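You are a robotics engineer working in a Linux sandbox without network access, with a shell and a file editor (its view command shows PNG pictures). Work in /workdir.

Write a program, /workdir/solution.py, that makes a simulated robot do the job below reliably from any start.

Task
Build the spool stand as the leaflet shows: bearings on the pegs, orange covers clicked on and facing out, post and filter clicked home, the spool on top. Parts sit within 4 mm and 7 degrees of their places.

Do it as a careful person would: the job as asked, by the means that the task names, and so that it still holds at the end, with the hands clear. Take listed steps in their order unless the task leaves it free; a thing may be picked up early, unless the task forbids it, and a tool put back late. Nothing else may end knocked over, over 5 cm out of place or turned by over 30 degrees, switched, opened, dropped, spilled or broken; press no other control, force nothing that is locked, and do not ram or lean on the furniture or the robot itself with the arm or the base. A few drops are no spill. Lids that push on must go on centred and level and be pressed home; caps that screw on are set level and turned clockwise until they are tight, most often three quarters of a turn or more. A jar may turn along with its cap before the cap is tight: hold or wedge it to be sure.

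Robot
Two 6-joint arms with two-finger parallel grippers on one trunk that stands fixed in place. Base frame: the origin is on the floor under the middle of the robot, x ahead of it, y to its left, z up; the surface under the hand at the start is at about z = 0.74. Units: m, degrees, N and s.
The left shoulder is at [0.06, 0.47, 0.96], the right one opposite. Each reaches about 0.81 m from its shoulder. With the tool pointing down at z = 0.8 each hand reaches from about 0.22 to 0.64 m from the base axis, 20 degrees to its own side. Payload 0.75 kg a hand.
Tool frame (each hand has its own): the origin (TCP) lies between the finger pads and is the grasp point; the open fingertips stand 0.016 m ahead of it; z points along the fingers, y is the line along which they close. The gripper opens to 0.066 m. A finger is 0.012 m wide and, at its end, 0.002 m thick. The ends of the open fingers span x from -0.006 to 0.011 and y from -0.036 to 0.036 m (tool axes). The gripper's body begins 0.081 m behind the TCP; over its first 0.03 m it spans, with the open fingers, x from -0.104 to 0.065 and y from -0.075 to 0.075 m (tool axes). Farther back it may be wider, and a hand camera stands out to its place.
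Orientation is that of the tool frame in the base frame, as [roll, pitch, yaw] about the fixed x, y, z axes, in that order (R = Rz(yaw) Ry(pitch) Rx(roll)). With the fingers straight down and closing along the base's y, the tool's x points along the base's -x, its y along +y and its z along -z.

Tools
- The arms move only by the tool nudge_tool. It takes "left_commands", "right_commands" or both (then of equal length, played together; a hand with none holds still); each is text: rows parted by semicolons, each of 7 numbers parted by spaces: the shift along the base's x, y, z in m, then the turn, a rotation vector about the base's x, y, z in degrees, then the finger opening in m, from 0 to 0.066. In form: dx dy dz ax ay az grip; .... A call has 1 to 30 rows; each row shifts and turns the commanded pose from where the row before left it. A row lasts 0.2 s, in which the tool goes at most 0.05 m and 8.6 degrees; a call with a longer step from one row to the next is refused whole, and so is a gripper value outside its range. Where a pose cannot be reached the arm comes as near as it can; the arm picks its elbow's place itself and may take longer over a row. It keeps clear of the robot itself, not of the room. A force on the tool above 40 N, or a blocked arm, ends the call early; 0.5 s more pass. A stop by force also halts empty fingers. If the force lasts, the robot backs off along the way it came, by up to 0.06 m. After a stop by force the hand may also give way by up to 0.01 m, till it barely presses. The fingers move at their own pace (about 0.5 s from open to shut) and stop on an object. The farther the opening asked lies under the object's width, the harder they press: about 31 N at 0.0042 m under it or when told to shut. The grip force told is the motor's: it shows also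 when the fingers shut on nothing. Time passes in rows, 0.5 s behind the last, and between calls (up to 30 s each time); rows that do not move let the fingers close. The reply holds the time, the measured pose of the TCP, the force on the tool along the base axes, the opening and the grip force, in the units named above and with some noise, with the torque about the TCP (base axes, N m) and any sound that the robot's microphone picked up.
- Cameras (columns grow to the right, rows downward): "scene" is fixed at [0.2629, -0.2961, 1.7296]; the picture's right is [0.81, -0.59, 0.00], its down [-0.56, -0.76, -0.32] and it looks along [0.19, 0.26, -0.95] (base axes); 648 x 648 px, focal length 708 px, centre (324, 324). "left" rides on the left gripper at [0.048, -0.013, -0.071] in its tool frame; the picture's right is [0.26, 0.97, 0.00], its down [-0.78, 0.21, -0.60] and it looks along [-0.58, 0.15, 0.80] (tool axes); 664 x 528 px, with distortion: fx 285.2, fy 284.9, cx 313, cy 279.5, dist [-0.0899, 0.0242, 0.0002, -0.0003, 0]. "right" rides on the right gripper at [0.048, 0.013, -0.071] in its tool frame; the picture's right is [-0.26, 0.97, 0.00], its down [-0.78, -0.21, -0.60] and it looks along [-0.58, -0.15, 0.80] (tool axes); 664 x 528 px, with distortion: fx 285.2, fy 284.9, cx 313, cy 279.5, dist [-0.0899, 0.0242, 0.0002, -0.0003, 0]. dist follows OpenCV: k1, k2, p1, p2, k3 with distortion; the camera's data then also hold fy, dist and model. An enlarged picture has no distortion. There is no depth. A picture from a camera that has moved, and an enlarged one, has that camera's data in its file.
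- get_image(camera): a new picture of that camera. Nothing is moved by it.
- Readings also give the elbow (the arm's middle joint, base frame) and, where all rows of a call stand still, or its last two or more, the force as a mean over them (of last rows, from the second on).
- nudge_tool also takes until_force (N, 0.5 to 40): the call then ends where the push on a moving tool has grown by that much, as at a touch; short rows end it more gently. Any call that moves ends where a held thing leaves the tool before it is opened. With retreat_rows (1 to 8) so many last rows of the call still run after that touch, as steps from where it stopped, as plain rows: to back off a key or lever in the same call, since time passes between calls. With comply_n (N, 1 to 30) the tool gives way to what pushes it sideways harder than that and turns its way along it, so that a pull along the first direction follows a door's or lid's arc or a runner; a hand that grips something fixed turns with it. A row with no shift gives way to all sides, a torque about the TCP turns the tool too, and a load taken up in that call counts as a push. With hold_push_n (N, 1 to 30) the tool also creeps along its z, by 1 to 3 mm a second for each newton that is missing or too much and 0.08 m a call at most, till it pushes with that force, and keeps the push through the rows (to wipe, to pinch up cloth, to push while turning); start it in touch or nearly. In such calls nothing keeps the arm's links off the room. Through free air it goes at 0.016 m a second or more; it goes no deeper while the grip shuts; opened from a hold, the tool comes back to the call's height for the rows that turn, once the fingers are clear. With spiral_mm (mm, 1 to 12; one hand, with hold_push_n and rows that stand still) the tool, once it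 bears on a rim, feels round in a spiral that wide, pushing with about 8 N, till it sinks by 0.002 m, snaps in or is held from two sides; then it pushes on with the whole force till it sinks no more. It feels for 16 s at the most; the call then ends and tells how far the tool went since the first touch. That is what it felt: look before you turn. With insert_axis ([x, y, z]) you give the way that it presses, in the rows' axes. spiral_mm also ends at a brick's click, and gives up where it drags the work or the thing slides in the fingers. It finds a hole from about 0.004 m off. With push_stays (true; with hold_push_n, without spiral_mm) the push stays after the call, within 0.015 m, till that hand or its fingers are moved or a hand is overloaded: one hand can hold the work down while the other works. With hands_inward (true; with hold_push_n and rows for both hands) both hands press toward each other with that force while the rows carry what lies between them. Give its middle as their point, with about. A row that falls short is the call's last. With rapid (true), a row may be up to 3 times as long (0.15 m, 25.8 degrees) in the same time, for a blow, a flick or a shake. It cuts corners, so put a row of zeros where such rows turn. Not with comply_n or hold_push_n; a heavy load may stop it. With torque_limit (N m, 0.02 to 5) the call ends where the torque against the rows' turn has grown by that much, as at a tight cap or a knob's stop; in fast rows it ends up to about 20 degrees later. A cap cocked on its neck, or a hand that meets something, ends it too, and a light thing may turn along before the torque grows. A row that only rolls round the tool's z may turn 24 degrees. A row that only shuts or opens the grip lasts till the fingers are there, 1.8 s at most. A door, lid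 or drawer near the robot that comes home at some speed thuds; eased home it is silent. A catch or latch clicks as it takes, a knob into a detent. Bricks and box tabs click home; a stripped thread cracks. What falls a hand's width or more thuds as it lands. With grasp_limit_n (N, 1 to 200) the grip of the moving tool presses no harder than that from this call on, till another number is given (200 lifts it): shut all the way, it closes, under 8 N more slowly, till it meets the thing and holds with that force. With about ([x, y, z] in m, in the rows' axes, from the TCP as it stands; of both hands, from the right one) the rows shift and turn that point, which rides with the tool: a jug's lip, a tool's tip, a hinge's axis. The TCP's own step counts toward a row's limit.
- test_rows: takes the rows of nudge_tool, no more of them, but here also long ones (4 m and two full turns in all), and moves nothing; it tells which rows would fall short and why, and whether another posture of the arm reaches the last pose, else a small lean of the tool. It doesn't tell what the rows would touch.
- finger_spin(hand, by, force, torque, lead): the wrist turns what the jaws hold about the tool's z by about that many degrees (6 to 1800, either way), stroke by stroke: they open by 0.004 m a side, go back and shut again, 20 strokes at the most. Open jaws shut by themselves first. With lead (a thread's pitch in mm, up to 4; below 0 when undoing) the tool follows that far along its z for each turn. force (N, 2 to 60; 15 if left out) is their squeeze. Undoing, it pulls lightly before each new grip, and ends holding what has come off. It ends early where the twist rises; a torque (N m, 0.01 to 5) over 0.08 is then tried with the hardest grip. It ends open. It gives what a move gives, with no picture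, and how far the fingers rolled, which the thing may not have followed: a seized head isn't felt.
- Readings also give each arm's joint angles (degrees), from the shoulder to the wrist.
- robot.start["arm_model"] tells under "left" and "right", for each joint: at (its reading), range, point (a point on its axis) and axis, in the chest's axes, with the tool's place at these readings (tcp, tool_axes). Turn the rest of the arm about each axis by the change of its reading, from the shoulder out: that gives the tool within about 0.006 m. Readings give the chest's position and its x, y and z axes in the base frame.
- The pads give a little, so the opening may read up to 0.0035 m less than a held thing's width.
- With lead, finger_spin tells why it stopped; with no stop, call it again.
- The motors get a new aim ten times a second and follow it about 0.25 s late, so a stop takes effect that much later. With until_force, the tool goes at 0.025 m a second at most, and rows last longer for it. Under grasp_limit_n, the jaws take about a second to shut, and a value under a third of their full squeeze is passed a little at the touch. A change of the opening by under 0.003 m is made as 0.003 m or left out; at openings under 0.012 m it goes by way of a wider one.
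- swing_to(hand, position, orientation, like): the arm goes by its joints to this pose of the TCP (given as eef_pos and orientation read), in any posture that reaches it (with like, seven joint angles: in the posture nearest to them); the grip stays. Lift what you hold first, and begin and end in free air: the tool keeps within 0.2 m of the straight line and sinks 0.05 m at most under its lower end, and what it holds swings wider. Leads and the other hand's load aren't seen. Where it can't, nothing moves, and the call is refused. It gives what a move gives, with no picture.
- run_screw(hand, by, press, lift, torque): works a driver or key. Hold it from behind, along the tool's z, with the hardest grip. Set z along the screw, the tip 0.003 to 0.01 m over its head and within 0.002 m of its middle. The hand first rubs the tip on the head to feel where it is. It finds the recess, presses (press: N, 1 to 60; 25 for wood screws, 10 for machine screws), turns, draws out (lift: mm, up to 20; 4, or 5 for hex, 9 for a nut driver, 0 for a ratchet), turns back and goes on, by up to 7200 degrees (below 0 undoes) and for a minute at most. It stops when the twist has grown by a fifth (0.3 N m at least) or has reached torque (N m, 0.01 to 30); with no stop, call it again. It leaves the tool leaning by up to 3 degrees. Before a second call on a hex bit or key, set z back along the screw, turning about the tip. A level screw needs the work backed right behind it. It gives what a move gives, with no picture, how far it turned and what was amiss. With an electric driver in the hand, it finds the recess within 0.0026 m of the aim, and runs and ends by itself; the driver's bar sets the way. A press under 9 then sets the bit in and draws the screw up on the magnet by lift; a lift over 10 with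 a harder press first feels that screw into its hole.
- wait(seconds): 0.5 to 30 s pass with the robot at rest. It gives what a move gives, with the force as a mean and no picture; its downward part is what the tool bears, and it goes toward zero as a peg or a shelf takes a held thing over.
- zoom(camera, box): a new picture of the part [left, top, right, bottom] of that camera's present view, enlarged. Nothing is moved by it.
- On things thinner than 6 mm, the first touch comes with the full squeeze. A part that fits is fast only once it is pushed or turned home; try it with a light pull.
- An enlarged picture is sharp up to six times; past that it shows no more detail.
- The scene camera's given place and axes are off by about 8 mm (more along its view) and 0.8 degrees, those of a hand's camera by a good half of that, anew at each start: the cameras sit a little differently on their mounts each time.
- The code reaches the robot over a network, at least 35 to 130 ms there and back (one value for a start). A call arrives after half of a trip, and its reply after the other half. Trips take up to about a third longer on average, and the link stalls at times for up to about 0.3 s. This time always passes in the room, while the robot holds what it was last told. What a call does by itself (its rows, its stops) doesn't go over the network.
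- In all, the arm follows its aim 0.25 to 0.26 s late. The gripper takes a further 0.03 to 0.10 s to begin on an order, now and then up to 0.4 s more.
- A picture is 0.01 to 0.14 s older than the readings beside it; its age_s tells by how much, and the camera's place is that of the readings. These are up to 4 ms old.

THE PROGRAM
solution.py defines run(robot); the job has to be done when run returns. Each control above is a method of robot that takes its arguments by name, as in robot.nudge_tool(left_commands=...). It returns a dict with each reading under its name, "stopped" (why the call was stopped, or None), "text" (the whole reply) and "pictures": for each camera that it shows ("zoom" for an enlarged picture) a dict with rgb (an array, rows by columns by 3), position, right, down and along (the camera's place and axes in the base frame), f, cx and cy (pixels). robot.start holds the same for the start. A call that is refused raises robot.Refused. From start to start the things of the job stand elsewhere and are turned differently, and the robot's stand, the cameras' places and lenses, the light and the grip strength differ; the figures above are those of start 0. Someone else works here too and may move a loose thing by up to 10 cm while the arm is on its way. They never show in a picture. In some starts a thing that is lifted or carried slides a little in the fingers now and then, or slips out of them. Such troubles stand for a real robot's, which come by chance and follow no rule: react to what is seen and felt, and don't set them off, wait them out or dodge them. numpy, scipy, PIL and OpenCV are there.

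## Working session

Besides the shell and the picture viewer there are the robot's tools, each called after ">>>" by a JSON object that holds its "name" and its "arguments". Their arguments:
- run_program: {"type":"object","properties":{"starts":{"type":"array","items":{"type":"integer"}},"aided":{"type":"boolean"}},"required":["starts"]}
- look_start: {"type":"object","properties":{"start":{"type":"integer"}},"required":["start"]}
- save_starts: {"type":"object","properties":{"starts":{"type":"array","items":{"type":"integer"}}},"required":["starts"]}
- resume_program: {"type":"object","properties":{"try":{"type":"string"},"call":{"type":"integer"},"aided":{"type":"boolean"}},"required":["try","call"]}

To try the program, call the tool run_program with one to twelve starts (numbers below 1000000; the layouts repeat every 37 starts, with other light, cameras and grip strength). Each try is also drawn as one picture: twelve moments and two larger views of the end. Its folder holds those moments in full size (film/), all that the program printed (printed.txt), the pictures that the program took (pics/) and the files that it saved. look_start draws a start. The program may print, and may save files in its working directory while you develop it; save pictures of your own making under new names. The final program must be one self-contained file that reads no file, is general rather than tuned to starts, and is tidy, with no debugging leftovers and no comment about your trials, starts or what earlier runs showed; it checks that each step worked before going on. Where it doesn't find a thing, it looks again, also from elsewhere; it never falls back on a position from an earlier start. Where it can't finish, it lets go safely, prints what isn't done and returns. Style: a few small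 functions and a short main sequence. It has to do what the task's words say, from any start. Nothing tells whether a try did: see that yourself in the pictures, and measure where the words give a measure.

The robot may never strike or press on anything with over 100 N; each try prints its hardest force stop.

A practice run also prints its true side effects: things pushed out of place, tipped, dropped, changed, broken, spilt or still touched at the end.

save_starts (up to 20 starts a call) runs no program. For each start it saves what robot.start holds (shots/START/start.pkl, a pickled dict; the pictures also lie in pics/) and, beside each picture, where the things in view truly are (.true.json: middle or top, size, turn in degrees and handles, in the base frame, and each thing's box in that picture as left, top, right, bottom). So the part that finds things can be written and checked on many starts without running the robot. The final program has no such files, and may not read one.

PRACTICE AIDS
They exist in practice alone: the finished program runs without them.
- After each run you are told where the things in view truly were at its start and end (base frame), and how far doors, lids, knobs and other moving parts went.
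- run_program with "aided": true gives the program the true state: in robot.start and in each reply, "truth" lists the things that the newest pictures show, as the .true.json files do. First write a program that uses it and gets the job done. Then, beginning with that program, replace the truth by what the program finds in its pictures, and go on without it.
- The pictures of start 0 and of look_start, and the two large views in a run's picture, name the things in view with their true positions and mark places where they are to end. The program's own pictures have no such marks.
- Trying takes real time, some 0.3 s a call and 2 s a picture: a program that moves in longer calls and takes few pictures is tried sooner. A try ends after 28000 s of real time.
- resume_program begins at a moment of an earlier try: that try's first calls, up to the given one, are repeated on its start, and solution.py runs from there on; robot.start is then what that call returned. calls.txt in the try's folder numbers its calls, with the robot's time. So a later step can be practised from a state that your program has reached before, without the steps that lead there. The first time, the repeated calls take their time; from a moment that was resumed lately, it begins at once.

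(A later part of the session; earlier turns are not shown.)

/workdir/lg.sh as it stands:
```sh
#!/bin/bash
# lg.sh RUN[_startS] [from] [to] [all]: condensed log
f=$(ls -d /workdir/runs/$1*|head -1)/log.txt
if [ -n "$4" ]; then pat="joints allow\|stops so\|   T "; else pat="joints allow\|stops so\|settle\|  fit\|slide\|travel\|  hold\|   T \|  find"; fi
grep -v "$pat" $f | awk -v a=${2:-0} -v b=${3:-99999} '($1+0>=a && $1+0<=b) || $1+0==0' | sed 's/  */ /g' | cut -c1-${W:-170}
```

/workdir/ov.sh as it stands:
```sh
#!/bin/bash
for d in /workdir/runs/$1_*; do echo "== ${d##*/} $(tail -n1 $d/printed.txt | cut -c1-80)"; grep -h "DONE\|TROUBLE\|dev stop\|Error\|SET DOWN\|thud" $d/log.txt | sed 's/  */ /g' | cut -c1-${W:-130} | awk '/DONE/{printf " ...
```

View /workdir/runs/048_start119/film.png

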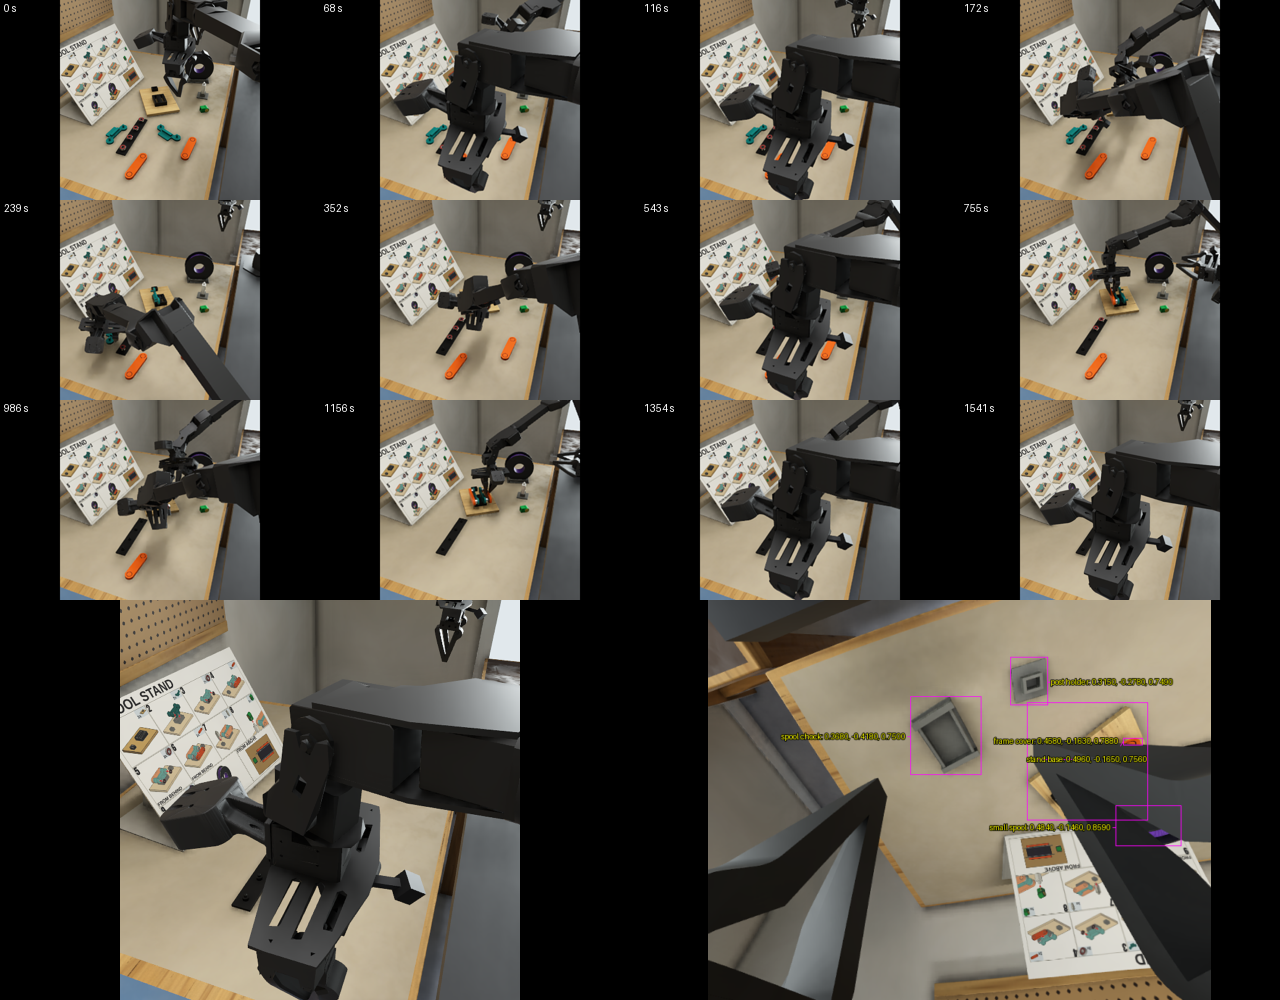

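>>> {"name": "run_program", "arguments": {"starts": [123,124,126,127,128,129,130], "aided": false}}

```text
start 123: the program ran to its end; ended at 1927 s after 1334 calls; force stops 0; side effects: none; picture: runs/049_start123/film.png
truly, at the start (base frame, m): stand base middle [0.485, -0.214, 0.756], turned 138.0 degrees; roller frame middle [0.422, 0.167, 0.75], turned 136.0 degrees; ball bearing middle [0.555, 0.155, 0.755], turned -99.0 degrees; ball bearing middle [0.547, 0.104, 0.755], turned -99.0 degrees; roller frame middle [0.379, -0.021, 0.75], turned 99.0 degrees; ball bearing middle [0.538, 0.052, 0.755], turned -99.0 degrees; ball bearing middle [0.53, 0.001, 0.755], turned -99.0 degrees; small spool middle [0.439, -0.404, 0.817], turned 10.0 degrees; frame cover middle [0.278, -0.161, 0.744], turned -63.0 degrees; frame cover middle [0.243, 0.088, 0.744], turned 96.0 degrees; guide post middle [0.273, -0.368, 0.78], turned -95.0 degrees; dust filter middle [0.306, -0.508, 0.751], turned 134.0 degrees; bearing rack middle [0.543, 0.078, 0.748], turned -99.0 degrees; post holder middle [0.273, -0.368, 0.749], turned -95.0 degrees; spool chock middle [0.439, -0.404, 0.75], turned -80.0 degrees
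truly, at the end (base frame, m): stand base middle [0.486, -0.214, 0.756], turned 137.0 degrees; roller frame middle [0.456, -0.216, 0.779], turned -133.0 degrees; ball bearing middle [0.482, -0.185, 0.789], turned -132.0 degrees; ball bearing middle [0.428, -0.245, 0.789], turned -138.0 degrees; roller frame middle [0.486, -0.244, 0.779], turned 47.0 degrees; ball bearing middle [0.46, -0.274, 0.789], turned -129.0 degrees; ball bearing middle [0.514, -0.216, 0.789], turned -135.0 degrees; small spool middle [0.471, -0.23, 0.859], turned -140.0 degrees; frame cover middle [0.448, -0.209, 0.788], turned 47.0 degrees; frame cover middle [0.494, -0.251, 0.788], turned 47.0 degrees; guide post middle [0.536, -0.159, 0.79], turned -43.0 degrees; dust filter middle [0.536, -0.159, 0.831], turned 139.0 degrees; post holder middle [0.274, -0.367, 0.749], turned -95.0 degrees; red tape gun middle [0.414, 0.449, 0.769], turned 10.0 degrees; spool chock middle [0.439, -0.405, 0.75], turned -80.0 degrees; brown carton right bottom flap middle [0.288, 0.655, 0.744], turned to -0.0 degrees (shut 90.0, open 0.0)
truly, parts that move: brown carton right bottom flap turns from 90 (shut) to 0 (open) degrees: -0 at the start, -0 to -0 on the way, -0 at the end; brown carton right wall turns from 90 (shut) to 0 (open) degrees: 2 at the start, 2 to 2 on the way, 2 at the end; brown carton right top flap turns from 90 (shut) to 0 (open) degrees: -0 at the start, -0 to -0 on the way, -0 at the end; brown carton back top flap turns from 90 (shut) to 0 (open) degrees: 0 at the start, 0 to 0 on the way, 0 at the end; brown carton back bottom flap turns from 90 (shut) to 0 (open) degrees: 0 at the start, 0 to 0 on the way, 0 at the end
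Trying again: the left arm fell short: stopped in row 3 (left hand): the held thing left the tool; the commanded pose is now the measured one.
Trying again: the filter is not where it was.
Trying again: the filter does not go in.
The spool stand is built.

start 124: the program ran to its end; ended at 1725 s after 1169 calls; force stops 0; side effects: none; picture: runs/049_start124/film.png
truly, at the start (base frame, m): stand base middle [0.419, -0.113, 0.756], turned 3.0 degrees; roller frame middle [0.593, -0.109, 0.75], turned 171.0 degrees; ball bearing middle [0.553, 0.228, 0.755], turned -69.0 degrees; ball bearing middle [0.572, 0.179, 0.755], turned -69.0 degrees; roller frame middle [0.441, 0.356, 0.75], turned 176.0 degrees; ball bearing middle [0.59, 0.131, 0.755], turned -69.0 degrees; ball bearing middle [0.609, 0.082, 0.755], turned -69.0 degrees; small spool middle [0.44, -0.345, 0.817], turned -9.0 degrees; frame cover middle [0.378, 0.026, 0.744], turned -177.0 degrees; frame cover middle [0.435, 0.215, 0.744], turned 94.0 degrees; guide post middle [0.279, -0.243, 0.78], turned -72.0 degrees; dust filter middle [0.282, -0.335, 0.751], turned 57.0 degrees; post holder middle [0.279, -0.243, 0.749], turned -72.0 degrees; bearing rack middle [0.581, 0.155, 0.748], turned -69.0 degrees; spool chock middle [0.44, -0.345, 0.75], turned -99.0 degrees; red tape gun middle [0.414, 0.549, 0.769], turned 10.0 degrees
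truly, at the end (base frame, m): stand base middle [0.419, -0.112, 0.756], turned 2.0 degrees; roller frame middle [0.397, -0.09, 0.779], turned -88.0 degrees; ball bearing middle [0.442, -0.129, 0.789], turned -85.0 degrees; ball bearing middle [0.439, -0.049, 0.789], turned -85.0 degrees; roller frame middle [0.439, -0.089, 0.779], turned 92.0 degrees; ball bearing middle [0.394, -0.05, 0.789], turned -85.0 degrees; ball bearing middle [0.397, -0.13, 0.789], turned -91.0 degrees; small spool middle [0.418, -0.09, 0.859], turned -94.0 degrees; frame cover middle [0.387, -0.091, 0.788], turned 92.0 degrees; frame cover middle [0.449, -0.089, 0.788], turned 92.0 degrees; guide post middle [0.421, -0.186, 0.79], turned -178.0 degrees; dust filter middle [0.421, -0.186, 0.831], turned -177.0 degrees; post holder middle [0.278, -0.244, 0.749], turned -72.0 degrees; spool chock middle [0.44, -0.345, 0.75], turned -99.0 degrees; red tape gun middle [0.414, 0.549, 0.769], turned 10.0 degrees
Trying again: the frame is not where it was.
Trying again: the bearing is not where it should be.
The spool stand is built.

start 126: the program ran to its end; ended at 2427 s after 1593 calls; force stops 0; side effects: none; picture: runs/049_start126/film.png
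truly, at the start (base frame, m): stand base middle [0.527, -0.205, 0.756], turned 94.0 degrees; roller frame middle [0.414, -0.019, 0.75], turned -133.0 degrees; ball bearing middle [0.602, 0.13, 0.755], turned -120.0 degrees; ball bearing middle [0.576, 0.085, 0.755], turned -120.0 degrees; roller frame middle [0.376, 0.163, 0.75], turned 127.0 degrees; ball bearing middle [0.549, 0.04, 0.755], turned -120.0 degrees; ball bearing middle [0.523, -0.005, 0.755], turned -120.0 degrees; small spool middle [0.454, -0.432, 0.817], turned 25.0 degrees; frame cover middle [0.335, -0.157, 0.744], turned -142.0 degrees; frame cover middle [0.499, 0.264, 0.744], turned 55.0 degrees; guide post middle [0.296, -0.291, 0.78], turned -97.0 degrees; dust filter middle [0.363, -0.531, 0.751], turned -27.0 degrees; post holder middle [0.296, -0.291, 0.749], turned -97.0 degrees; bearing rack middle [0.563, 0.062, 0.748], turned -120.0 degrees; spool chock middle [0.454, -0.432, 0.75], turned -65.0 degrees
truly, at the end (base frame, m): stand base middle [0.526, -0.207, 0.756], turned 93.0 degrees; roller frame middle [0.505, -0.229, 0.779], turned 3.0 degrees; ball bearing middle [0.463, -0.189, 0.789], turned -178.0 degrees; ball bearing middle [0.543, -0.184, 0.789], turned 0.0 degrees; roller frame middle [0.503, -0.188, 0.779], turned -177.0 degrees; ball bearing middle [0.466, -0.233, 0.789], turned 4.0 degrees; ball bearing middle [0.545, -0.229, 0.789], turned -179.0 degrees; small spool middle [0.619, -0.422, 0.762], turned 95.0 degrees; frame cover middle [0.502, -0.178, 0.788], turned 3.0 degrees; frame cover middle [0.506, -0.24, 0.788], turned -177.0 degrees; guide post middle [0.6, -0.203, 0.79], turned -86.0 degrees; dust filter middle [0.6, -0.203, 0.831], turned 95.0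 degrees; spool chock middle [0.454, -0.431, 0.75], turned -65.0 degrees; post holder middle [0.296, -0.29, 0.749], turned -97.0 degrees; red tape gun middle [0.464, 0.499, 0.769], turned 10.0 degrees; leaflet middle [0.835, -0.136, 0.873], turned -94.0 degrees
truly, parts that move: brown carton right bottom flap turns from 90 (shut) to 0 (open) degrees: -0 at the start, -0 to -0 on the way, -0 at the end; brown carton back wall turns from 90 (shut) to 0 (open) degrees: 178 at the start, 178 to 178 on the way, 178 at the end; brown carton right wall turns from 90 (shut) to 0 (open) degrees: 2 at the start, 2 to 2 on the way, 2 at the end; brown carton right top flap turns from 90 (shut) to 0 (open) degrees: -0 at the start, -0 to -0 on the way, -0 at the end; brown carton back bottom flap turns from 90 (shut) to 0 (open) degrees: 0 at the start, 0 to 0 on the way, 0 at the end
Trying again: the bearing is not where it should be.
Trying again: the bearing is not where it was.
Trying again: the filter has to be taken in another way.
Trying again: the right arm fell short: stopped in row 6 (right hand): the held thing left the tool; the commanded pose is now the measured one.
Trying again: the spool had to be dragged within reach first.
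Trying again: the spool had to be dragged within reach first.
Trying again: the spool had to be dragged within reach first.
Trying again: the spool had to be dragged within reach first.
Trying again: the spool had to be dragged within reach first.
Trying again: the spool had to be dragged within reach first.
Trying again: the spool had to be dragged within reach first.
Trying again: the spool had to be dragged within reach first.
RuntimeError('dev stop')

start 127: the program ran to its end; ended at 1486 s after 975 calls; force stops 0; side effects: none; picture: runs/049_start127/film.png
truly, at the start (base frame, m): stand base middle [0.485, -0.295, 0.756], turned 85.0 degrees; roller frame middle [0.457, -0.138, 0.75], turned -118.0 degrees; ball bearing middle [0.594, -0.009, 0.755], turned -108.0 degrees; ball bearing middle [0.578, -0.059, 0.755], turned -108.0 degrees; roller frame middle [0.578, 0.16, 0.75], turned 2.0 degrees; ball bearing middle [0.562, -0.108, 0.755], turned -108.0 degrees; ball bearing middle [0.545, -0.157, 0.755], turned -108.0 degrees; small spool middle [0.549, -0.522, 0.817], turned -5.0 degrees; frame cover middle [0.339, -0.129, 0.744], turned 29.0 degrees; frame cover middle [0.325, -0.012, 0.744], turned -173.0 degrees; guide post middle [0.452, -0.423, 0.78], turned -95.0 degrees; dust filter middle [0.347, -0.249, 0.751], turned 83.0 degrees; post holder middle [0.452, -0.423, 0.749], turned -95.0 degrees; spool chock middle [0.549, -0.522, 0.75], turned -95.0 degrees; leaflet middle [0.772, -0.302, 0.873], turned -82.0 degrees; bearing rack middle [0.57, -0.083, 0.748], turned -108.0 degrees
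truly, at the end (base frame, m): stand base middle [0.485, -0.296, 0.756], turned 84.0 degrees; roller frame middle [0.465, -0.274, 0.779], turned 174.0 degrees; ball bearing middle [0.5, -0.32, 0.789], turned -3.0 degrees; ball bearing middle [0.421, -0.312, 0.789], turned 178.0 degrees; roller frame middle [0.46, -0.315, 0.779], turned -6.0 degrees; ball bearing middle [0.425, -0.268, 0.789], turned -8.0 degrees; ball bearing middle [0.505, -0.276, 0.789], turned 176.0 degrees; small spool middle [0.463, -0.295, 0.859], turned -145.0 degrees; frame cover middle [0.466, -0.263, 0.788], turned 174.0 degrees; frame cover middle [0.46, -0.325, 0.788], turned -6.0 degrees; guide post middle [0.558, -0.304, 0.79], turned -95.0 degrees; dust filter middle [0.558, -0.304, 0.831], turned -95.0 degrees; red tape gun middle [0.464, 0.399, 0.769], turned 10.0 degrees; post holder middle [0.453, -0.421, 0.749], turned -94.0 degrees; brown carton right bottom flap middle [0.338, 0.605, 0.744], turned to -0.0 degrees (shut 90.0, open 0.0); brown carton back bottom flap middle [0.334, 0.635, 0.751], turned to 0.0 degrees (shut 90.0, open 0.0)
truly, parts that move: brown carton right bottom flap turns from 90 (shut) to 0 (open) degrees: -0 at the start, -0 to -0 on the way, -0 at the end; brown carton back bottom flap turns from 90 (shut) to 0 (open) degrees: 0 at the start, 0 to 0 on the way, 0 at the end; brown carton right wall turns from 90 (shut) to 0 (open) degrees: 2 at the start, 2 to 2 on the way, 2 at the end
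The spool stand is built.

start 128: the program ran to its end; ended at 2030 s after 1288 calls; force stops 0; side effects: none; picture: runs/049_start128/film.png
truly, at the start (base frame, m): stand base middle [0.481, -0.293, 0.756], turned 166.0 degrees; roller frame middle [0.398, -0.087, 0.75], turned -86.0 degrees; ball bearing middle [0.537, 0.103, 0.755], turned -94.0 degrees; ball bearing middle [0.533, 0.051, 0.755], turned -94.0 degrees; roller frame middle [0.304, -0.191, 0.75], turned -89.0 degrees; ball bearing middle [0.53, -0.001, 0.755], turned -94.0 degrees; ball bearing middle [0.526, -0.053, 0.755], turned -94.0 degrees; small spool middle [0.459, -0.482, 0.817], turned 28.0 degrees; frame cover middle [0.435, 0.052, 0.744], turned -9.0 degrees; frame cover middle [0.268, 0.104, 0.744], turned -109.0 degrees; guide post middle [0.335, -0.464, 0.78], turned -71.0 degrees; dust filter middle [0.307, -0.637, 0.751], turned 147.0 degrees; post holder middle [0.335, -0.464, 0.749], turned -71.0 degrees; spool chock middle [0.459, -0.482, 0.75], turned -62.0 degrees; bearing rack middle [0.531, 0.025, 0.748], turned -94.0 degrees
truly, at the end (base frame, m): stand base middle [0.483, -0.293, 0.756], turned 164.0 degrees; roller frame middle [0.496, -0.32, 0.779], turned 74.0 degrees; ball bearing middle [0.466, -0.27, 0.789], turned -105.0 degrees; ball bearing middle [0.444, -0.347, 0.789], turned -104.0 degrees; roller frame middle [0.457, -0.309, 0.779], turned -106.0 degrees; ball bearing middle [0.509, -0.282, 0.789], turned -108.0 degrees; small spool middle [0.476, -0.314, 0.859], turned -107.0 degrees; frame cover middle [0.506, -0.323, 0.788], turned 74.0 degrees; frame cover middle [0.447, -0.306, 0.788], turned 74.0 degrees; guide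 post middle [0.503, -0.222, 0.79], turned -15.0 degrees; dust filter middle [0.503, -0.222, 0.831], turned 165.0 degrees; red tape gun middle [0.414, 0.399, 0.769], turned 10.0 degrees; post holder middle [0.335, -0.464, 0.749], turned -71.0 degrees; spool chock middle [0.459, -0.482, 0.75], turned -62.0 degrees; brown carton right bottom flap middle [0.288, 0.605, 0.744], turned to -0.0 degrees (shut 90.0, open 0.0); brown carton right wall middle [0.37, 0.605, 0.744], turned to 2.0 degrees (shut 90.0, open 0.0)
truly, parts that move: brown carton right bottom flap turns from 90 (shut) to 0 (open) degrees: -0 at the start, -0 to -0 on the way, -0 at the end; brown carton right wall turns from 90 (shut) to 0 (open) degrees: 2 at the start, 2 to 2 on the way, 2 at the end; brown carton back bottom flap turns from 90 (shut) to 0 (open) degrees: 0 at the start, 0 to 0 on the way, 0 at the end; brown carton back top flap turns from 90 (shut) to 0 (open) degrees: 0 at the start, 0 to 0 on the way, 0 at the end; brown carton right top flap turns from 90 (shut) to 0 (open) degrees: -0 at the start, -0 to -0 on the way, -0 at the end; brown carton back wall turns from 90 (shut) to 0 (open) degrees: 178 at the start, 178 to 178 on the way, 178 at the end
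Trying again: the cover is not where it was.
Trying again: the cover is not where it should be.
Trying again: the grip on the cover missed.
The spool stand is built.

start 129: the program ran to its end; ended at 777 s after 337 calls; force stops 0; side effects: none; picture: runs/049_start129/film.png
truly, at the start (base frame, m): stand base middle [0.418, -0.229, 0.756], turned 90.0 degrees; roller frame middle [0.465, -0.039, 0.75], turned -96.0 degrees; ball bearing middle [0.541, 0.126, 0.755], turned -82.0 degrees; ball bearing middle [0.548, 0.075, 0.755], turned -82.0 degrees; roller frame middle [0.445, 0.169, 0.75], turned 102.0 degrees; ball bearing middle [0.556, 0.024, 0.755], turned -82.0 degrees; ball bearing middle [0.564, -0.028, 0.755], turned -82.0 degrees; small spool middle [0.599, -0.423, 0.817], turned -18.0 degrees; frame cover middle [0.338, -0.069, 0.744], turned 14.0 degrees; frame cover middle [0.335, 0.163, 0.744], turned 129.0 degrees; guide post middle [0.449, -0.435, 0.78], turned -58.0 degrees; dust filter middle [0.313, -0.43, 0.751], turned -178.0 degrees; post holder middle [0.449, -0.435, 0.749], turned -58.0 degrees; spool chock middle [0.599, -0.423, 0.75], turned -108.0 degrees; bearing rack middle [0.552, 0.049, 0.748], turned -82.0 degrees; leaflet middle [0.802, -0.186, 0.873], turned -93.0 degrees
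truly, at the end (base frame, m): stand base middle [0.418, -0.229, 0.756], turned 90.0 degrees; roller frame middle [0.465, -0.039, 0.75], turned -96.0 degrees; ball bearing middle [0.541, 0.126, 0.755], turned -82.0 degrees; ball bearing middle [0.548, 0.075, 0.755], turned -82.0 degrees; roller frame middle [0.403, 0.26, 0.75], turned 102.0 degrees; ball bearing middle [0.556, 0.024, 0.755], turned -82.0 degrees; ball bearing middle [0.564, -0.028, 0.755], turned -82.0 degrees; small spool middle [0.599, -0.423, 0.817], turned -18.0 degrees; frame cover middle [0.338, -0.069, 0.744], turned 14.0 degrees; frame cover middle [0.335, 0.163, 0.744], turned 129.0 degrees; guide post middle [0.449, -0.435, 0.78], turned -58.0 degrees; dust filter middle [0.313, -0.43, 0.751], turned -178.0 degrees; post holder middle [0.449, -0.435, 0.749], turned -58.0 degrees; red tape gun middle [0.464, 0.449, 0.769], turned 10.0 degrees; brown carton right bottom flap middle [0.338, 0.655, 0.744], turned to -0.0 degrees (shut 90.0, open 0.0); brown carton back bottom flap middle [0.334, 0.685, 0.751], turned to 0.0 degrees (shut 90.0, open 0.0)
truly, parts that move: brown carton right bottom flap turns from 90 (shut) to 0 (open) degrees: -0 at the start, -0 to -0 on the way, -0 at the end; brown carton back bottom flap turns from 90 (shut) to 0 (open) degrees: 0 at the start, 0 to 0 on the way, 0 at the end; brown carton right wall turns from 90 (shut) to 0 (open) degrees: 2 at the start, 2 to 2 on the way, 2 at the end; brown carton right top flap turns from 90 (shut) to 0 (open) degrees: -0 at the start, -0 to -0 on the way, -0 at the end; brown carton back wall turns from 90 (shut) to 0 (open) degrees: 178 at the start, 178 to 178 on the way, 178 at the end
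Trying again: the frame is not where it was.
Trying again: there is no way to pick up a frame.
Trying again: there is no way to pick up a frame.
Trying again: there is no way to pick up a frame.
Trying again: there is no way to pick up a frame.
Trying again: there is no way to pick up a frame.
Trying again: there is no way to pick up a frame.
Trying again: there is no way to pick up a frame.
Trying again: there is no way to pick up a frame.
Trying again: there is no way to pick up a frame.
Not done: frame, frame, bearing, bearing, cover, bearing, bearing, cover, post, filter, spool.

start 130: the program ran to its end; ended at 1434 s after 942 calls; force stops 0; side effects: none; picture: runs/049_start130/film.png
truly, at the start (base frame, m): stand base middle [0.495, -0.168, 0.756], turned 179.0 degrees; roller frame middle [0.403, 0.136, 0.75], turned -80.0 degrees; ball bearing middle [0.526, 0.184, 0.755], turned -96.0 degrees; ball bearing middle [0.52, 0.132, 0.755], turned -96.0 degrees; roller frame middle [0.255, 0.28, 0.75], turned -85.0 degrees; ball bearing middle [0.515, 0.081, 0.755], turned -96.0 degrees; ball bearing middle [0.509, 0.029, 0.755], turned -96.0 degrees; small spool middle [0.436, -0.328, 0.817], turned -4.0 degrees; frame cover middle [0.278, 0.112, 0.744], turned -106.0 degrees; frame cover middle [0.3, -0.097, 0.744], turned -173.0 degrees; guide post middle [0.306, -0.195, 0.78], turned -95.0 degrees; dust filter middle [0.384, -0.46, 0.751], turned 125.0 degrees; post holder middle [0.306, -0.195, 0.749], turned -95.0 degrees; spool chock middle [0.436, -0.328, 0.75], turned -94.0 degrees; bearing rack middle [0.517, 0.106, 0.748], turned -96.0 degrees; leaflet middle [0.698, -0.12, 0.873], turned -91.0 degrees
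truly, at the end (base frame, m): stand base middle [0.494, -0.168, 0.756], turned 178.0 degrees; roller frame middle [0.472, -0.189, 0.779], turned -92.0 degrees; ball bearing middle [0.472, -0.149, 0.789], turned -98.0 degrees; ball bearing middle [0.469, -0.229, 0.789], turned -103.0 degrees; roller frame middle [0.514, -0.191, 0.779], turned 88.0 degrees; ball bearing middle [0.514, -0.231, 0.789], turned -88.0 degrees; ball bearing middle [0.517, -0.151, 0.789], turned -93.0 degrees; small spool middle [0.493, -0.19, 0.859], turned -116.0 degrees; frame cover middle [0.462, -0.189, 0.788], turned 88.0 degrees; frame cover middle [0.524, -0.192, 0.788], turned 88.0 degrees; guide post middle [0.497, -0.094, 0.79], turned 178.0 degrees; dust filter middle [0.497, -0.094, 0.831], turned -2.0 degrees; spool chock middle [0.436, -0.328, 0.75], turned -94.0 degrees; red tape gun middle [0.414, 0.549, 0.769], turned 10.0 degrees; post holder middle [0.305, -0.195, 0.749], turned -94.0 degrees
The spool stand is built.
```

```bash
cd /workdir && W=330 ./lg.sh 049_start129 0 75 all | head -60
```

```text
 1 0 travel left [ 290. 400. 1040.] miss [-0.9 -1.3 -1.4 0.3 0.3 -0.3] q [ 18. -24. 118. -1. 84. 18.]
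 2 0 travel right [ 290. -400. 1040.] miss [-0.1 0.4 1. 0. 0.1 -0.1] q [ 18. -24. 118. -1. 84. 18.]
 3 0 travel left [ 330. 130. 1020.] miss [-0.5 1.4 -1.1 0.1 -0.2 0.3] q [53. 13. 81. -3. 84. 53.]
 5 0 travel left [280. 170. 980.] miss [ 1.1 -1.4 1.1 -0.4 -0.1 -0.2] q [50. 8. 95. 8. 83. 48.]
 7 0 travel left [420. 110. 980.] miss [-0.1 1.8 1.3 -0.3 0.2 0.3] q [ 54. 18. 85. -27. 61. 65.]
 9 0 travel left [ 400. 320. 1060.] miss [ 0.9 -0.1 -1.3 0.1 -0.2 0.3] q [ 32. -14. 111. -18. 59. 38.]
 11 0 travel left [ 310. 380. 1000.] miss [-0.3 -0.3 -0.4 -0.1 -0.1 -0.3] q [ 21. -18. 121. -1. 75. 21.]
 12 1 fit f001 fin 0.98 f[ 0.8 -0.1 -4.1 -0.4 -0.3 0.7]
 13 1 travel left [ 290. 400. 1040.] miss [-1.3 -1.2 0.4 -0.1 0. -0.1] q [ 18. -24. 118. -1. 84. 18.]
 14 1 travel right [ 330. -130. 1020.] miss [-0.3 -1.2 -4.1 -0.5 0.1 0.5] q [53. 14. 81. -3. 84. 52.]
 16 1 travel right [ 280. -170. 980.] miss [-1.4 0.6 1.9 0.3 -0.1 -0.4] q [50. 8. 96. 8. 83. 49.]
 18 1 travel right [ 420. -110. 980.] miss [ 1.6 0.7 0.3 -0.2 0.3 -0.1] q [ 54. 19. 84. -27. 61. 64.]
 20 1 travel right [ 400. -320. 1060.] miss [ 0.1 0.8 2.7 0.4 -0.2 -0. ] q [ 32. -14. 110. -18. 59. 38.]
 22 1 travel right [ 310. -380. 1000.] miss [ 0.4 -0.9 -1.6 -0. -0.1 -0. ] q [ 20. -18. 121. -1. 74. 21.]
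 23 1 fit f002 fin 0.99 f[-1.4 -0.2 1.8 0.2 -0.2 -0.1]
 24 1 travel right [ 290. -400. 1040.] miss [-1. -0.4 -0.4 0.1 0. 0. ] q [ 18. -25. 118. -1. 83. 18.]
 24 17 offsets [ 0.6 0.2 -0.3 -1.4 -1.5 -3.2] [ 0.3 0.1 -0.2 -2.5 -0.4 0.9]
 24 26 find base 1 0.74[ 422. -233. 758.] 0.30[ 454. -234. 758.] 0.26[ 802. -222. 758.] 0.24[ 814. -255. 758.] 0.23[ 762. -345. 758.] 0.20[ 762. -325. 758.]
 24 28 find spool 1 0.65[ 604. -429. 817.] 0.17[ 574. -401. 817.]
 24 32 find leaflet 1 0.61[ 810. -191. 872.] 0.27[830. -68. 872.] 0.18[794. -27. 872.]
 24 34 find rack 1 0.71[559. 46. 746.] 0.44[566. -1. 746.] 0.37[ 235. -444. 746.] 0.34[237. -9. 746.] 0.28[239. 344. 746.] 0.28[ 232. -596. 746.]
 24 37 find frame 1 0.80[451. 168. 750.] 0.75[470. -42. 750.]
 25 37 travel right [ 335.5 -132.9 1017.3] miss [ 2.7 0.9 -2.6 -0.6 0.4 0.2] q [53. 15. 79. -5. 85. 53.]
 26 39 recognise frame [451. 168. 750.] -> 0.96 [450. 167. 750.] up [ 0. -0. 1.] x [-0.2 1. ]
 26 39 fit f003 close fra 0.90
 27 39 travel right [ 314.9 -386.6 999.9] miss [-1.7 -0.4 2.9 0.4 -0.3 -0. ] q [ 21. -19. 121. -3. 74. 21.]
 28 41 recognise frame [470. -42. 750.] -> 0.97 [470. -43. 750.] up [ 0. -0. 1.] x [-0.1 -1. ]
 28 41 fit f004 close fra 0.24
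 28 47 find cover 1 0.79[341. 162. 744.] 0.77[343. -72. 745.] 0.59[618. 267. 744.] 0.51[804. 266. 744.] 0.49[824. 266. 744.] 0.40[286. 269. 744.]
 29 47 travel right [ 290. -400. 1040.] miss [-1.8 -0.6 0.1 -0.1 0.2 -0.1] q [ 18. -25. 118. -1. 84. 18.]
 30 47 travel left [ 317.2 378.5 1000.7] miss [ 0.4 1. -4.5 0.5 1.1 0.4] q [ 21. -17. 120. -2. 73. 17.]
 31 48 recognise cover [341. 162. 744.] -> 0.97 [340. 163. 745.] up [-0. -0. 1.] x [-0.6 0.8]
 31 48 fit f005 close cov 0.69
 32 48 travel left [ 333.3 126. 1019.5] miss [-1. 0.6 1.4 -0.2 -0.7 -0.1] q [54. 13. 81. -5. 82. 50.]
 33 49 recognise cover [343. -72. 745.] -> 0.95 [343. -71. 745.] up [ 0. -0. 1.] x [1. 0.2]
 33 49 fit f006 close cov 0.25
 33 50 find filter 1 0.67[ 316. -435. 751.]
 34 50 travel left [ 290. 400. 1040.] miss [ 1.9 -1.5 4.4 -0.3 -0.2 -0.4] q [ 18. -24. 117. -1. 84. 17.]
 35 50 travel right [ 314.9 -386.6 999.9] miss [ 0.6 0. -3.5 -0.4 0.3 -0. ] q [ 21. -18. 121. -4. 74. 22.]
 36 51 recognise filter [ 316. -435. 751.] -> 0.83 [ 316. -435. 751.] up [-1. -0. 0.] x [-0. 0.]
 36 51 fit f007 close fil 0.38
 36 55 find bearing 1 0.46[570. -32. 756.] 0.40[548. 124. 756.] 0.40[563. 20. 755.] 0.40[556. 73. 756.]
 37 55 travel right [ 426.7 -108.3 984.3] miss [-0.4 2. 2.6 0.4 -0.6 0.6] q [ 55. 19. 84. -30. 60. 65.]
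 38 56 recognise bearing [570. -32. 756.] -> 0.88 [570. -32. 756.] up [ 0. -0. 1.] x [0.1 1. ]
 38 56 fit f008 close bea 0.65
 39 56 travel right [ 426.7 -108.3 984.3] miss [ 1.5 -1.8 0.4 0.1 0. -0.5] q [ 54. 19. 84. -30. 61. 65.]
 40 56 recognise bearing [548. 124. 756.] -> 0.88 [548. 124. 756.] up [0. 0. 1.] x [-0.2 1. ]
 40 56 fit f009 close bea 0.84
 41 56 travel right [ 426.7 -108.3 984.3] miss [ 0.1 -0.3 0.2 -0.1 0. 0.1] q [ 54. 19. 84. -30. 61. 65.]
 42 57 recognise bearing [563. 20. 755.] -> 0.87 [563. 20. 755.] up [0. 0. 1.] x [0.8 0.6]
 42 57 fit f010 close bea 0.82
 43 57 travel right [ 426.7 -108.3 984.3] miss [-0.1 -0.2 0.2 -0.1 0. 0.2] q [ 54. 19. 84. -30. 61. 65.]
 44 58 recognise bearing [556. 73. 756.] -> 0.88 [556. 73. 756.] up [0. 0. 1.] x [1. 0.2]
 44 58 fit f011 close bea 0.71
 44 66 find post in its holder 1 0.68[ 452. -441. 777.] 0.19[ 229. -235. 777.] 0.17[232. 434. 777.] 0.16[ 270. -612. 777.] 0.14[424. 402. 777.] 0.14[ 229. -409. 777.]
 45 66 travel right [ 314.9 -386.6 999.9] miss [-2.1 1.4 -0.8 0.1 0. -0. ] q [ 21. -18. 121. -4. 74. 22.]
 46 67 recognise post in its holder [ 452. -441. 777.] -> 0.77 [ 451. -441. 777.] up [0. 0. 1.] x [-0.5 0.8]
 46 67 fit f012 close pos 0.44
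 46 67 SURVEY base[ 422. -233. 758.] choc[ 604. -429. 750.] spoo[ 604. -429. 817.] leaf[ 810. -191. 872.] rack[559. 46. 746.] fram[450. 167. 750.] fram[470. -43. 750.] cove[340. 163. 745.] cove[343. -71. 745.] filt[ 316. -435. 751.] bear[570. -32. 756.] bear[548. 124. 756.] bear[563. 20. 755.] bear[556. 73. 756.] hold[ 451. -441
 46 74 route frame 5.3 -1 at [ 0. -27.6 20.5] z [ 0. -0. -1.] y [1. 0. 0.] w 50 tw 0 => at [-3.6 5. 7.6] z [-0. -1. 0.] y [0. 0. 1.] w 15 tw 0
```

```bash
cd /workdir && ./ov.sh 049 | grep -v "no way to pick"
```

```text
== 049_start123 The spool stand is built.
0:144 1:231 2:348 3:451 4:553 5:643 6:762 
 774 181 TROUBLE the left arm fell short: stopped in row 3 (left hand): the held thing left the tool; the commanded pose is now th
 778 181 TROUBLE the cover has slipped in the left hand < send < send
7:905 8:970 
 976 215 TROUBLE the filter is not where it was < approach < take
1202 254 TROUBLE the filter does not go in < start_in < g
9:1280 10:1331 
== 049_start124 The spool stand is built.
 78 67 TROUBLE the frame is not where it was < approach < take
0:178 1:265 2:365 
 456 124 TROUBLE the bearing is not where it should be < gauge < g
3:611 4:694 5:771 6:868 7:950 8:1005 9:1109 10:1166 
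== 049_start126 RuntimeError('dev stop')
0:118 1:219 2:312 
 373 115 TROUBLE the bearing is not where it should be < gauge < g
 407 123 TROUBLE the bearing is not where it was < approach < take
3:576 4:704 5:800 6:867 7:952 8:1016 
1034 267 SET DOWN right
1034 267 TROUBLE the filter has to be taken in another way < fetch < g
9:1161 
1174 286 TROUBLE the right arm fell short: stopped in row 6 (right hand): the held thing left the tool; the commanded pose is now 
1178 286 TROUBLE the spool has slipped in the right hand < send < send
1234 302 TROUBLE the spool had to be dragged within reach first < drag < drag
1282 305 TROUBLE the spool had to be dragged within reach first < drag < drag
1327 314 TROUBLE the spool had to be dragged within reach first < drag < drag
1367 323 TROUBLE the spool had to be dragged within reach first < drag < drag
1413 332 TROUBLE the spool had to be dragged within reach first < drag < drag
1456 335 TROUBLE the spool had to be dragged within reach first < drag < drag
1497 338 TROUBLE the spool had to be dragged within reach first < drag < drag
1547 348 TROUBLE the spool had to be dragged within reach first < drag < drag
1591 361 TROUBLE the spool had to be dragged within reach first < drag < drag
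1593 361 dev stop

== 049_start127 The spool stand is built.
0:149 1:243 2:345 3:460 4:568 5:643 6:728 7:815 8:868 9:929 10:972 
== 049_start128 The spool stand is built.
0:129 1:208 2:301 3:391 4:526 5:645 6:763 
 770 204 TROUBLE the cover is not where it was < approach < take
 894 225 TROUBLE the cover is not where it should be < gauge < g
 935 231 TROUBLE the grip on the cover missed < take < pick
7:1058 8:1116 9:1235 10:1285 
== 049_start129 Not done: frame, frame, bearing, bearing, cover, bearing, bearing, cover, post, 
 49 74 TROUBLE the frame is not where it was < approach < take

== 049_start130 The spool stand is built.
0:121 1:205 2:296 3:378 4:459 5:552 6:645 7:747 8:800 9:893 10:939 
```

```bash
cd /workdir && W=420 ./lg.sh 049_start129 47 115 all | grep -v "travel\| fit \|slide" | head -30; ls runs/049_start129 | grep "state\|sur_"
```

```text
 49 74 TROUBLE the frame is not where it was < approach < take
 50 74 grip left 62 61.9 F [-9.2 6.7 2.1]
 51 74 grip left 62 61.9 F [-9.7 8.2 3.4]
 53 74 grip right 66 66.1 F [ 1. 1.3 -6.6]
 54 74 grip right 66 66.1 F [ 0.6 1.2 -5.2]
 95 82 find frame 1
 95 93 find frame 4 0.65[469. -42. 746.] 0.29[451. -44. 757.] 0.28[471. -63. 764.] 0.18[462. -83. 757.]
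 97 95 recognise frame [469. -42. 746.] -> 0.90 [470. -42. 750.] up [ 0. -0. 1.] x [-0.1 -1. ]
 97 95 SURVEY base[ 421. -233. 758.] choc[ 604. -429. 750.] spoo[ 602. -429. 817.] leaf[ 810. -191. 872.] rack[559. 46. 746.] fram[470. -42. 750.] cove[340. 162. 745.] cove[342. -72. 745.] filt[ 315. -435. 751.] bear[569. -32. 756.] bear[547. 124. 756.] bear[562. 20. 755.] bear[555. 72. 756.] hold[ 451. -441. 749.] post[ 450. -441. 780.] fram[470. -42. 750.]
 97 98 DRAG [470.2 -42.4 750.2]
 97 115 TROUBLE there is no way to pick up a frame < choose < drag
 98 115 grip left 66 66.1 F [-11.8 18.6 -7. ]
 99 115 grip left 66 66.1 F [-10.8 17.3 -6.5]
 101 115 grip right 66 66.1 F [ 0.1 -0.8 -5.4]
 102 115 grip right 66 66.1 F [ 0.2 0.1 -5.6]
state_survey_127.pkl
state_survey_157.pkl
state_survey_187.pkl
state_survey_217.pkl
state_survey_247.pkl
state_survey_277.pkl
state_survey_307.pkl
state_survey_337.pkl
state_survey_46.pkl
state_survey_97.pkl
sur_0_24.pkl
sur_100_307.pkl
sur_110_337.pkl
sur_21_95.pkl
sur_40_127.pkl
sur_50_157.pkl
sur_60_187.pkl
sur_70_217.pkl
sur_80_247.pkl
sur_90_277.pkl
```

```bash
cd /workdir && W=260 ./lg.sh 049_start126 1161 1240 all | grep -v "travel.*1040\.\]" | head -90
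```

```text
1161 285 fit f241 bas 0.86 cov 0.88 pos 0.81 fil 0.76 fra 0.72 fra 0.88 bea 0.06 cov 0.92 bea 0.43 fin 0.93 bas[-1.8 -0.5 0. 0. -0. -0.5] fra[-0. 0.3 0.1 3.3 0. 0.1] fra[ 0.1 0.3 1.2 2.3 -0.4 0. ] fil[ 0.4 -0.2 -0.6 0. 1. 0.2] R[ 0.4 -2. -0.1 0. -0.5 0.1] L[ 0
1161 285 MISS [-0.8 0.4 1.6 -0.1 1.5 -0.1] tilt 2 0
1161 285 DONE 9 filter
1161 285 route spool 1.0 1 at [ 3.6 62. 0. ] z [-0. -1. 0.] y [ 0. 0. -1.] w 45 tw 0 => None
1164 285 travel right [ 451.2 -435.5 929. ] miss [-0.8 0.3 -1.7 0. 0.5 -0.2] q [ 5. 11. 102. 0. 68. -20.]
1165 285 fit f242 spo 0.97 R[-0.3 -0.4 1.8 -0.2 0.1 0. ]
1166 285 slide right [ 450.6 -435.1 901. ] miss [-0.1 -0.6 0.2 -0.3 0.3 0.1] F [ 1.5 -0.2 5.7]
1166 285 settle right None miss [-0.1 -0.6 0.2 -0.3 0.3 0.1] F [ 1.5 -0.2 5.7]
1167 286 fit f243 spo 0.98
1168 286 slide right [ 450.5 -435. 879. ] miss [ 0.9 -0.4 -0.2 -0.1 -0.3 0.2] F [2.4 0.4 5.9]
1168 286 settle right None miss [ 0.9 -0.4 -0.2 -0.1 -0.3 0.2] F [2.4 0.4 5.9]
1169 286 fit f244 spo 0.95
1169 286 settle right None miss [ 0.9 -0.2 -0.3 -0.1 -0.2 0.2] F [2.4 0.4 5.9]
1170 286 grip right 0 44.8 F [7.8 1.2 7.5]
1171 286 slide right [ 451.5 -435.3 898.5] miss [-1.4 0.1 -2.3 -0. 0.3 -0. ] F [ 2.2 0.9 -10.2]
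1172 286 slide right [ 450.1 -435.1 931.2] miss [-1. -0.3 -3.5 -0. -0. -0. ] F [ 1.3 0.7 -11.5]
1173 286 fit f245 spo 0.89
1173 286 hold right at [ 4.3 61.5 -0.2] z [ 0. -1. 0.] y [-0. -0. -1.] w 45 tw 0
1173 286 route spool 0.5 1 at [ 4.3 61.5 -0.2] z [ 0. -1. 0.] y [-0. -0. -1.] w 45 tw 0 => None
1174 286 > stopped in row 6 (right hand): the held thing left the tool; the commanded pose is now the measured one
1174 286 TROUBLE the right arm fell short: stopped in row 6 (right hand): the held thing left the tool; the commanded pose is now the measured one < send < send
1175 286 grip left 66 66.0 F [ 0.5 -0.2 -0.8]
1176 286 grip left 66 66.0 F [ 1.4 0. -0.3]
1177 286 slide left [ 286.8 400. 1076.3] miss [ 2.5 -1.6 0.2 -0.1 0. -0. ] F [ 0.3 0.3 -5.6]
1178 286 TROUBLE the spool has slipped in the right hand < send < send
1179 286 grip right 12.0 12.0 F [-2.3 -0.6 -0.6]
1180 286 slide right [ 488.5 -364.6 997.5] miss [-1.3 0.1 -2.8 -0.1 0.2 0.2] F [ 0.9 -0.2 -6.7]
1183 286 travel left [ 330. 130. 1020.] miss [-2. 3.4 -4.3 0.5 0.6 -0.2] q [52. 13. 81. -2. 85. 52.]
1185 286 travel left [280. 170. 980.] miss [ 1.7 -4. -0.6 -0.2 -0.4 0.4] q [50. 9. 95. 8. 82. 49.]
1187 286 travel left [420. 110. 980.] miss [ 0.3 0.9 2.6 -0.1 0. -0.1] q [ 54. 18. 85. -27. 61. 64.]
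1189 286 travel left [ 400. 320. 1060.] miss [ 0.1 0.8 -0.1 0.2 0.1 -0.2] q [ 32. -14. 110. -18. 59. 37.]
1191 286 travel left [ 310. 380. 1000.] miss [-1.2 -0.9 -0.3 0.1 -0.2 0.2] q [ 21. -18. 121. -1. 75. 21.]
1193 286 travel left [ 380. 0. 1000.] miss [-1.6 0.2 2.8 -0.1 0.1 -0.3] q [59. 46. 29. -8. 99. 57.]
1195 286 travel left [ 520. 220. 1000.] miss [ 3.5 1.3 -1.9 0.1 -0. 0.3] q [ 32. 22. 73. -12. 68. 35.]
1197 286 travel left [ 450. 520. 1020.] miss [-1.7 -1.4 -0.8 -0.3 -0. -0.2] q [ -9. -6. 107. 4. 59. -10.]
1199 286 travel left [ 270. 520. 1000.] miss [-0.2 0.7 -2.2 0.3 0. -0. ] q [-12. -23. 125. -1. 83. -12.]
1202 287 travel right [ 330. -130. 1020.] miss [-0.7 -0.8 -2.5 -0.3 0.1 0. ] q [53. 14. 80. -2. 84. 53.]
1204 287 travel right [ 280. -170. 980.] miss [ 2.6 -0.1 0.2 0.3 -0.5 -0.1] q [49. 8. 96. 8. 82. 48.]
1206 287 travel right [ 420. -110. 980.] miss [-0.9 -0.4 1. -0.2 0.3 -0.2] q [ 54. 19. 85. -27. 61. 64.]
1208 287 travel right [ 400. -320. 1060.] miss [-0.7 1.3 0.9 0.2 -0.2 0. ] q [ 32. -14. 110. -18. 59. 38.]
1210 287 travel right [ 310. -380. 1000.] miss [1.1 0. 0.3 0.3 0.1 0.1] q [ 20. -18. 120. -1. 75. 20.]
1212 287 travel right [ 380. 0. 1000.] miss [-2.3 0.4 1.4 -0.1 -0.1 0.3] q [59. 46. 29. -9. 99. 57.]
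1214 287 travel right [ 520. -220. 1000.] miss [ 2.6 -2.7 -3.4 -0.1 0.2 -0.4] q [ 32. 22. 74. -11. 68. 35.]
1216 287 travel right [ 450. -520. 1020.] miss [-0.2 1.1 1. 0.5 0.2 0.3] q [ -9. -5. 106. 4. 60. -11.]
1218 287 travel right [ 270. -520. 1000.] miss [-1.6 1.4 -0.3 -0.3 -0.2 0.2] q [-12. -23. 125. -1. 83. -12.]
1220 292 find spool 1 0.21[ 414. -524. 817.] 0.11[ 445. -472. 817.]
1220 301 find spool 3 0.44[ 464. -544. 763.] 0.22[ 417. -527. 810.] 0.19[ 435. -514. 810.] 0.14[ 449. -494. 810.] 0.13[ 418. -465. 810.] 0.11[ 445. -472. 817.]
1220 301 SURVEY base[ 523. -211. 758.] choc[ 449. -437. 750.] leaf[ 844. -141. 872.] rack[562. 64. 746.] hold[ 290. -293. 749.] spoo[ 464. -544. 763.]
1220 301 DRAG [ 464.2 -544.1 762.5]
1221 302 travel right [ 473.1 -596.9 854.5] miss [ 0.7 -3.1 0.7 -0.1 -0.5 -0.4] q [-17. 24. 97. 0. 58. -0.]
1222 302 fit f246 spo 0.81 spo[ 0. -4.3 0. 0.4 0.2 -0.5] R[ 0.9 2.8 4.1 5.4 -4.5 -0. ]
1223 302 slide right [ 472.9 -601.6 826.1] miss [ 0.7 1.5 1. -0.1 -0. 0.2] F [-12.2 5. 1.1]
1225 302 settle right None miss [-0.2 1.3 -0.9 -0.5 0.4 0.1] F [-5.6 2.2 2.1]
1226 302 fit f247 spo 0.94 spo[-3.5 1.3 -0.3 -0.3 1.1 1.4] R[-0.2 -0. -1.6 -0.8 -0.9 0. ]
1227 302 slide right [ 471.4 -599.8 803.9] miss [ 0.7 1.5 1.2 0.1 -0.5 -0. ] F [-6.4 2.7 4.2]
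1228 302 settle right None miss [-0.2 0.8 -0.4 -0.2 -0.2 -0.1] F [-2.7 1.5 3.7]
1229 302 fit f248 spo 0.92 spo[-0.7 2.6 0.2 -0. 0.1 0.3] R[-0.1 -0.1 1. 0.1 -0.2 0. ]
1230 302 settle right None miss [ 0.4 -0.4 -0.7 0.2 -0.5 -0.3] F [10.3 -3.3 -6.9]
1231 302 slide right [ 471.5 -597.5 799.4] miss [-0.9 0.4 1.5 0.2 0.3 0.3] F [-0.4 -0.7 6.2]
1232 302 slide right [ 471.5 -597.5 797.4] miss [ 0.2 0.1 3.2 -0.2 -0. 0.6] F [ 4.4 -1.8 13.1]
1233 302 slide right [ 541.5 -597.5 797.4] miss [-1.1 2. 0.7 -0. -0. 0. ] F [-12.5 4.5 2.9]
1234 302 slide right [ 541.5 -597.5 843.4] miss [-1.8 2.1 -2.3 0. 0.2 0.2] F [ 1.6 0.2 -6.6]
1234 302 TROUBLE the spool had to be dragged within reach first < drag < drag
1235 302 grip left 66 66.0 F [ 1.1 0. -6.3]
1236 302 grip left 66 66.0 F [ 0.8 0.9 -5.5]
1237 302 slide left [ 287.3 398.8 1086.9] miss [ 1.9 -0.1 -3.6 0.4 0.8 -0.1] F [-5.8 2.5 -6.8]
1238 302 grip right 0 0.0 F [ 2.6 0.7 -7.3]
1239 302 grip right 12.0 12.0 F [ 5.4 -1. -6.5]
1240 302 slide right [ 540.6 -595.6 886.4] miss [-1.4 0.3 -0.7 -0.1 0.3 0.1] F [ 0.5 -0.1 -6.7]
```

```bash
cd /workdir && ls -t v/*.py | head -20; grep -l "sur_" v/*.py; cat v/replay.py
```

```text
v/varcmp.py
v/var.py
v/t47.py
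v/t46.py
v/t45.py
v/t44.py
v/t43.py
v/t42.py
v/t41.py
v/t40.py
v/t37.py
v/replay.py
v/t36.py
v/t35.py
v/t34.py
v/t33.py
v/t32.py
v/mv.py
v/t31.py
v/t30.py
v/replay.py
v/resur.py
v/sv.py
v/t31.py
import sys,os,glob,json
os.chdir('/workdir/v'); d=sorted(glob.glob('/workdir/runs/%s*'%sys.argv[1]))[0]
for f in sorted(glob.glob('/workdir/src/*.py'))+['/workdir/dev/dbg2.py']: exec(open(f).read())
LOG=sys.stdout; LAST['replay']=1
import re
LAST['n']=0; m=re.search(r'STATE_N=(\d+)',open(d+'/solution.py').read()); OFF=int(bool(m) and not glob.glob(d+'/sur_0_*') and open(d+'/calls.txt').read().split('\n')[int(m[1])-1].endswith('zoom'))
class Fake:
    def __init__(s,k): s.k=k+OFF; s.files=sorted(glob.glob(d+'/pics/*_zoom.json'),key=lambda f:int(os.path.basename(f).split('_')[0]))
    def zoom(s,**kw):
        f=s.files[s.k]; s.k+=1; p=json.load(open(f)); p['rgb']=cv2.imread(f[:-4]+'png')[...,::-1]; return {'pictures':{'zoom':p}}
def state(n):
    f=glob.glob(d+'/obs_%03d_*'%n)[0]; NPIC[0]=n-1
    return undump(Fake(int(os.path.basename(f).split('_')[2])),open(f,'rb').read())
if __name__=='__main__':
  for n in map(int,sys.argv[2:]):
    cell,a=state(n); cell.observe(*a)
    for arm in cell.arms:
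        if arm.held:
            log('hold',gdesc(arm.grasp)); seat=next(s for s in cell.seats if not s.part); log('MISS',gap(seat.at, inv(seat.on.part.pose) @ arm.held.pose))
```

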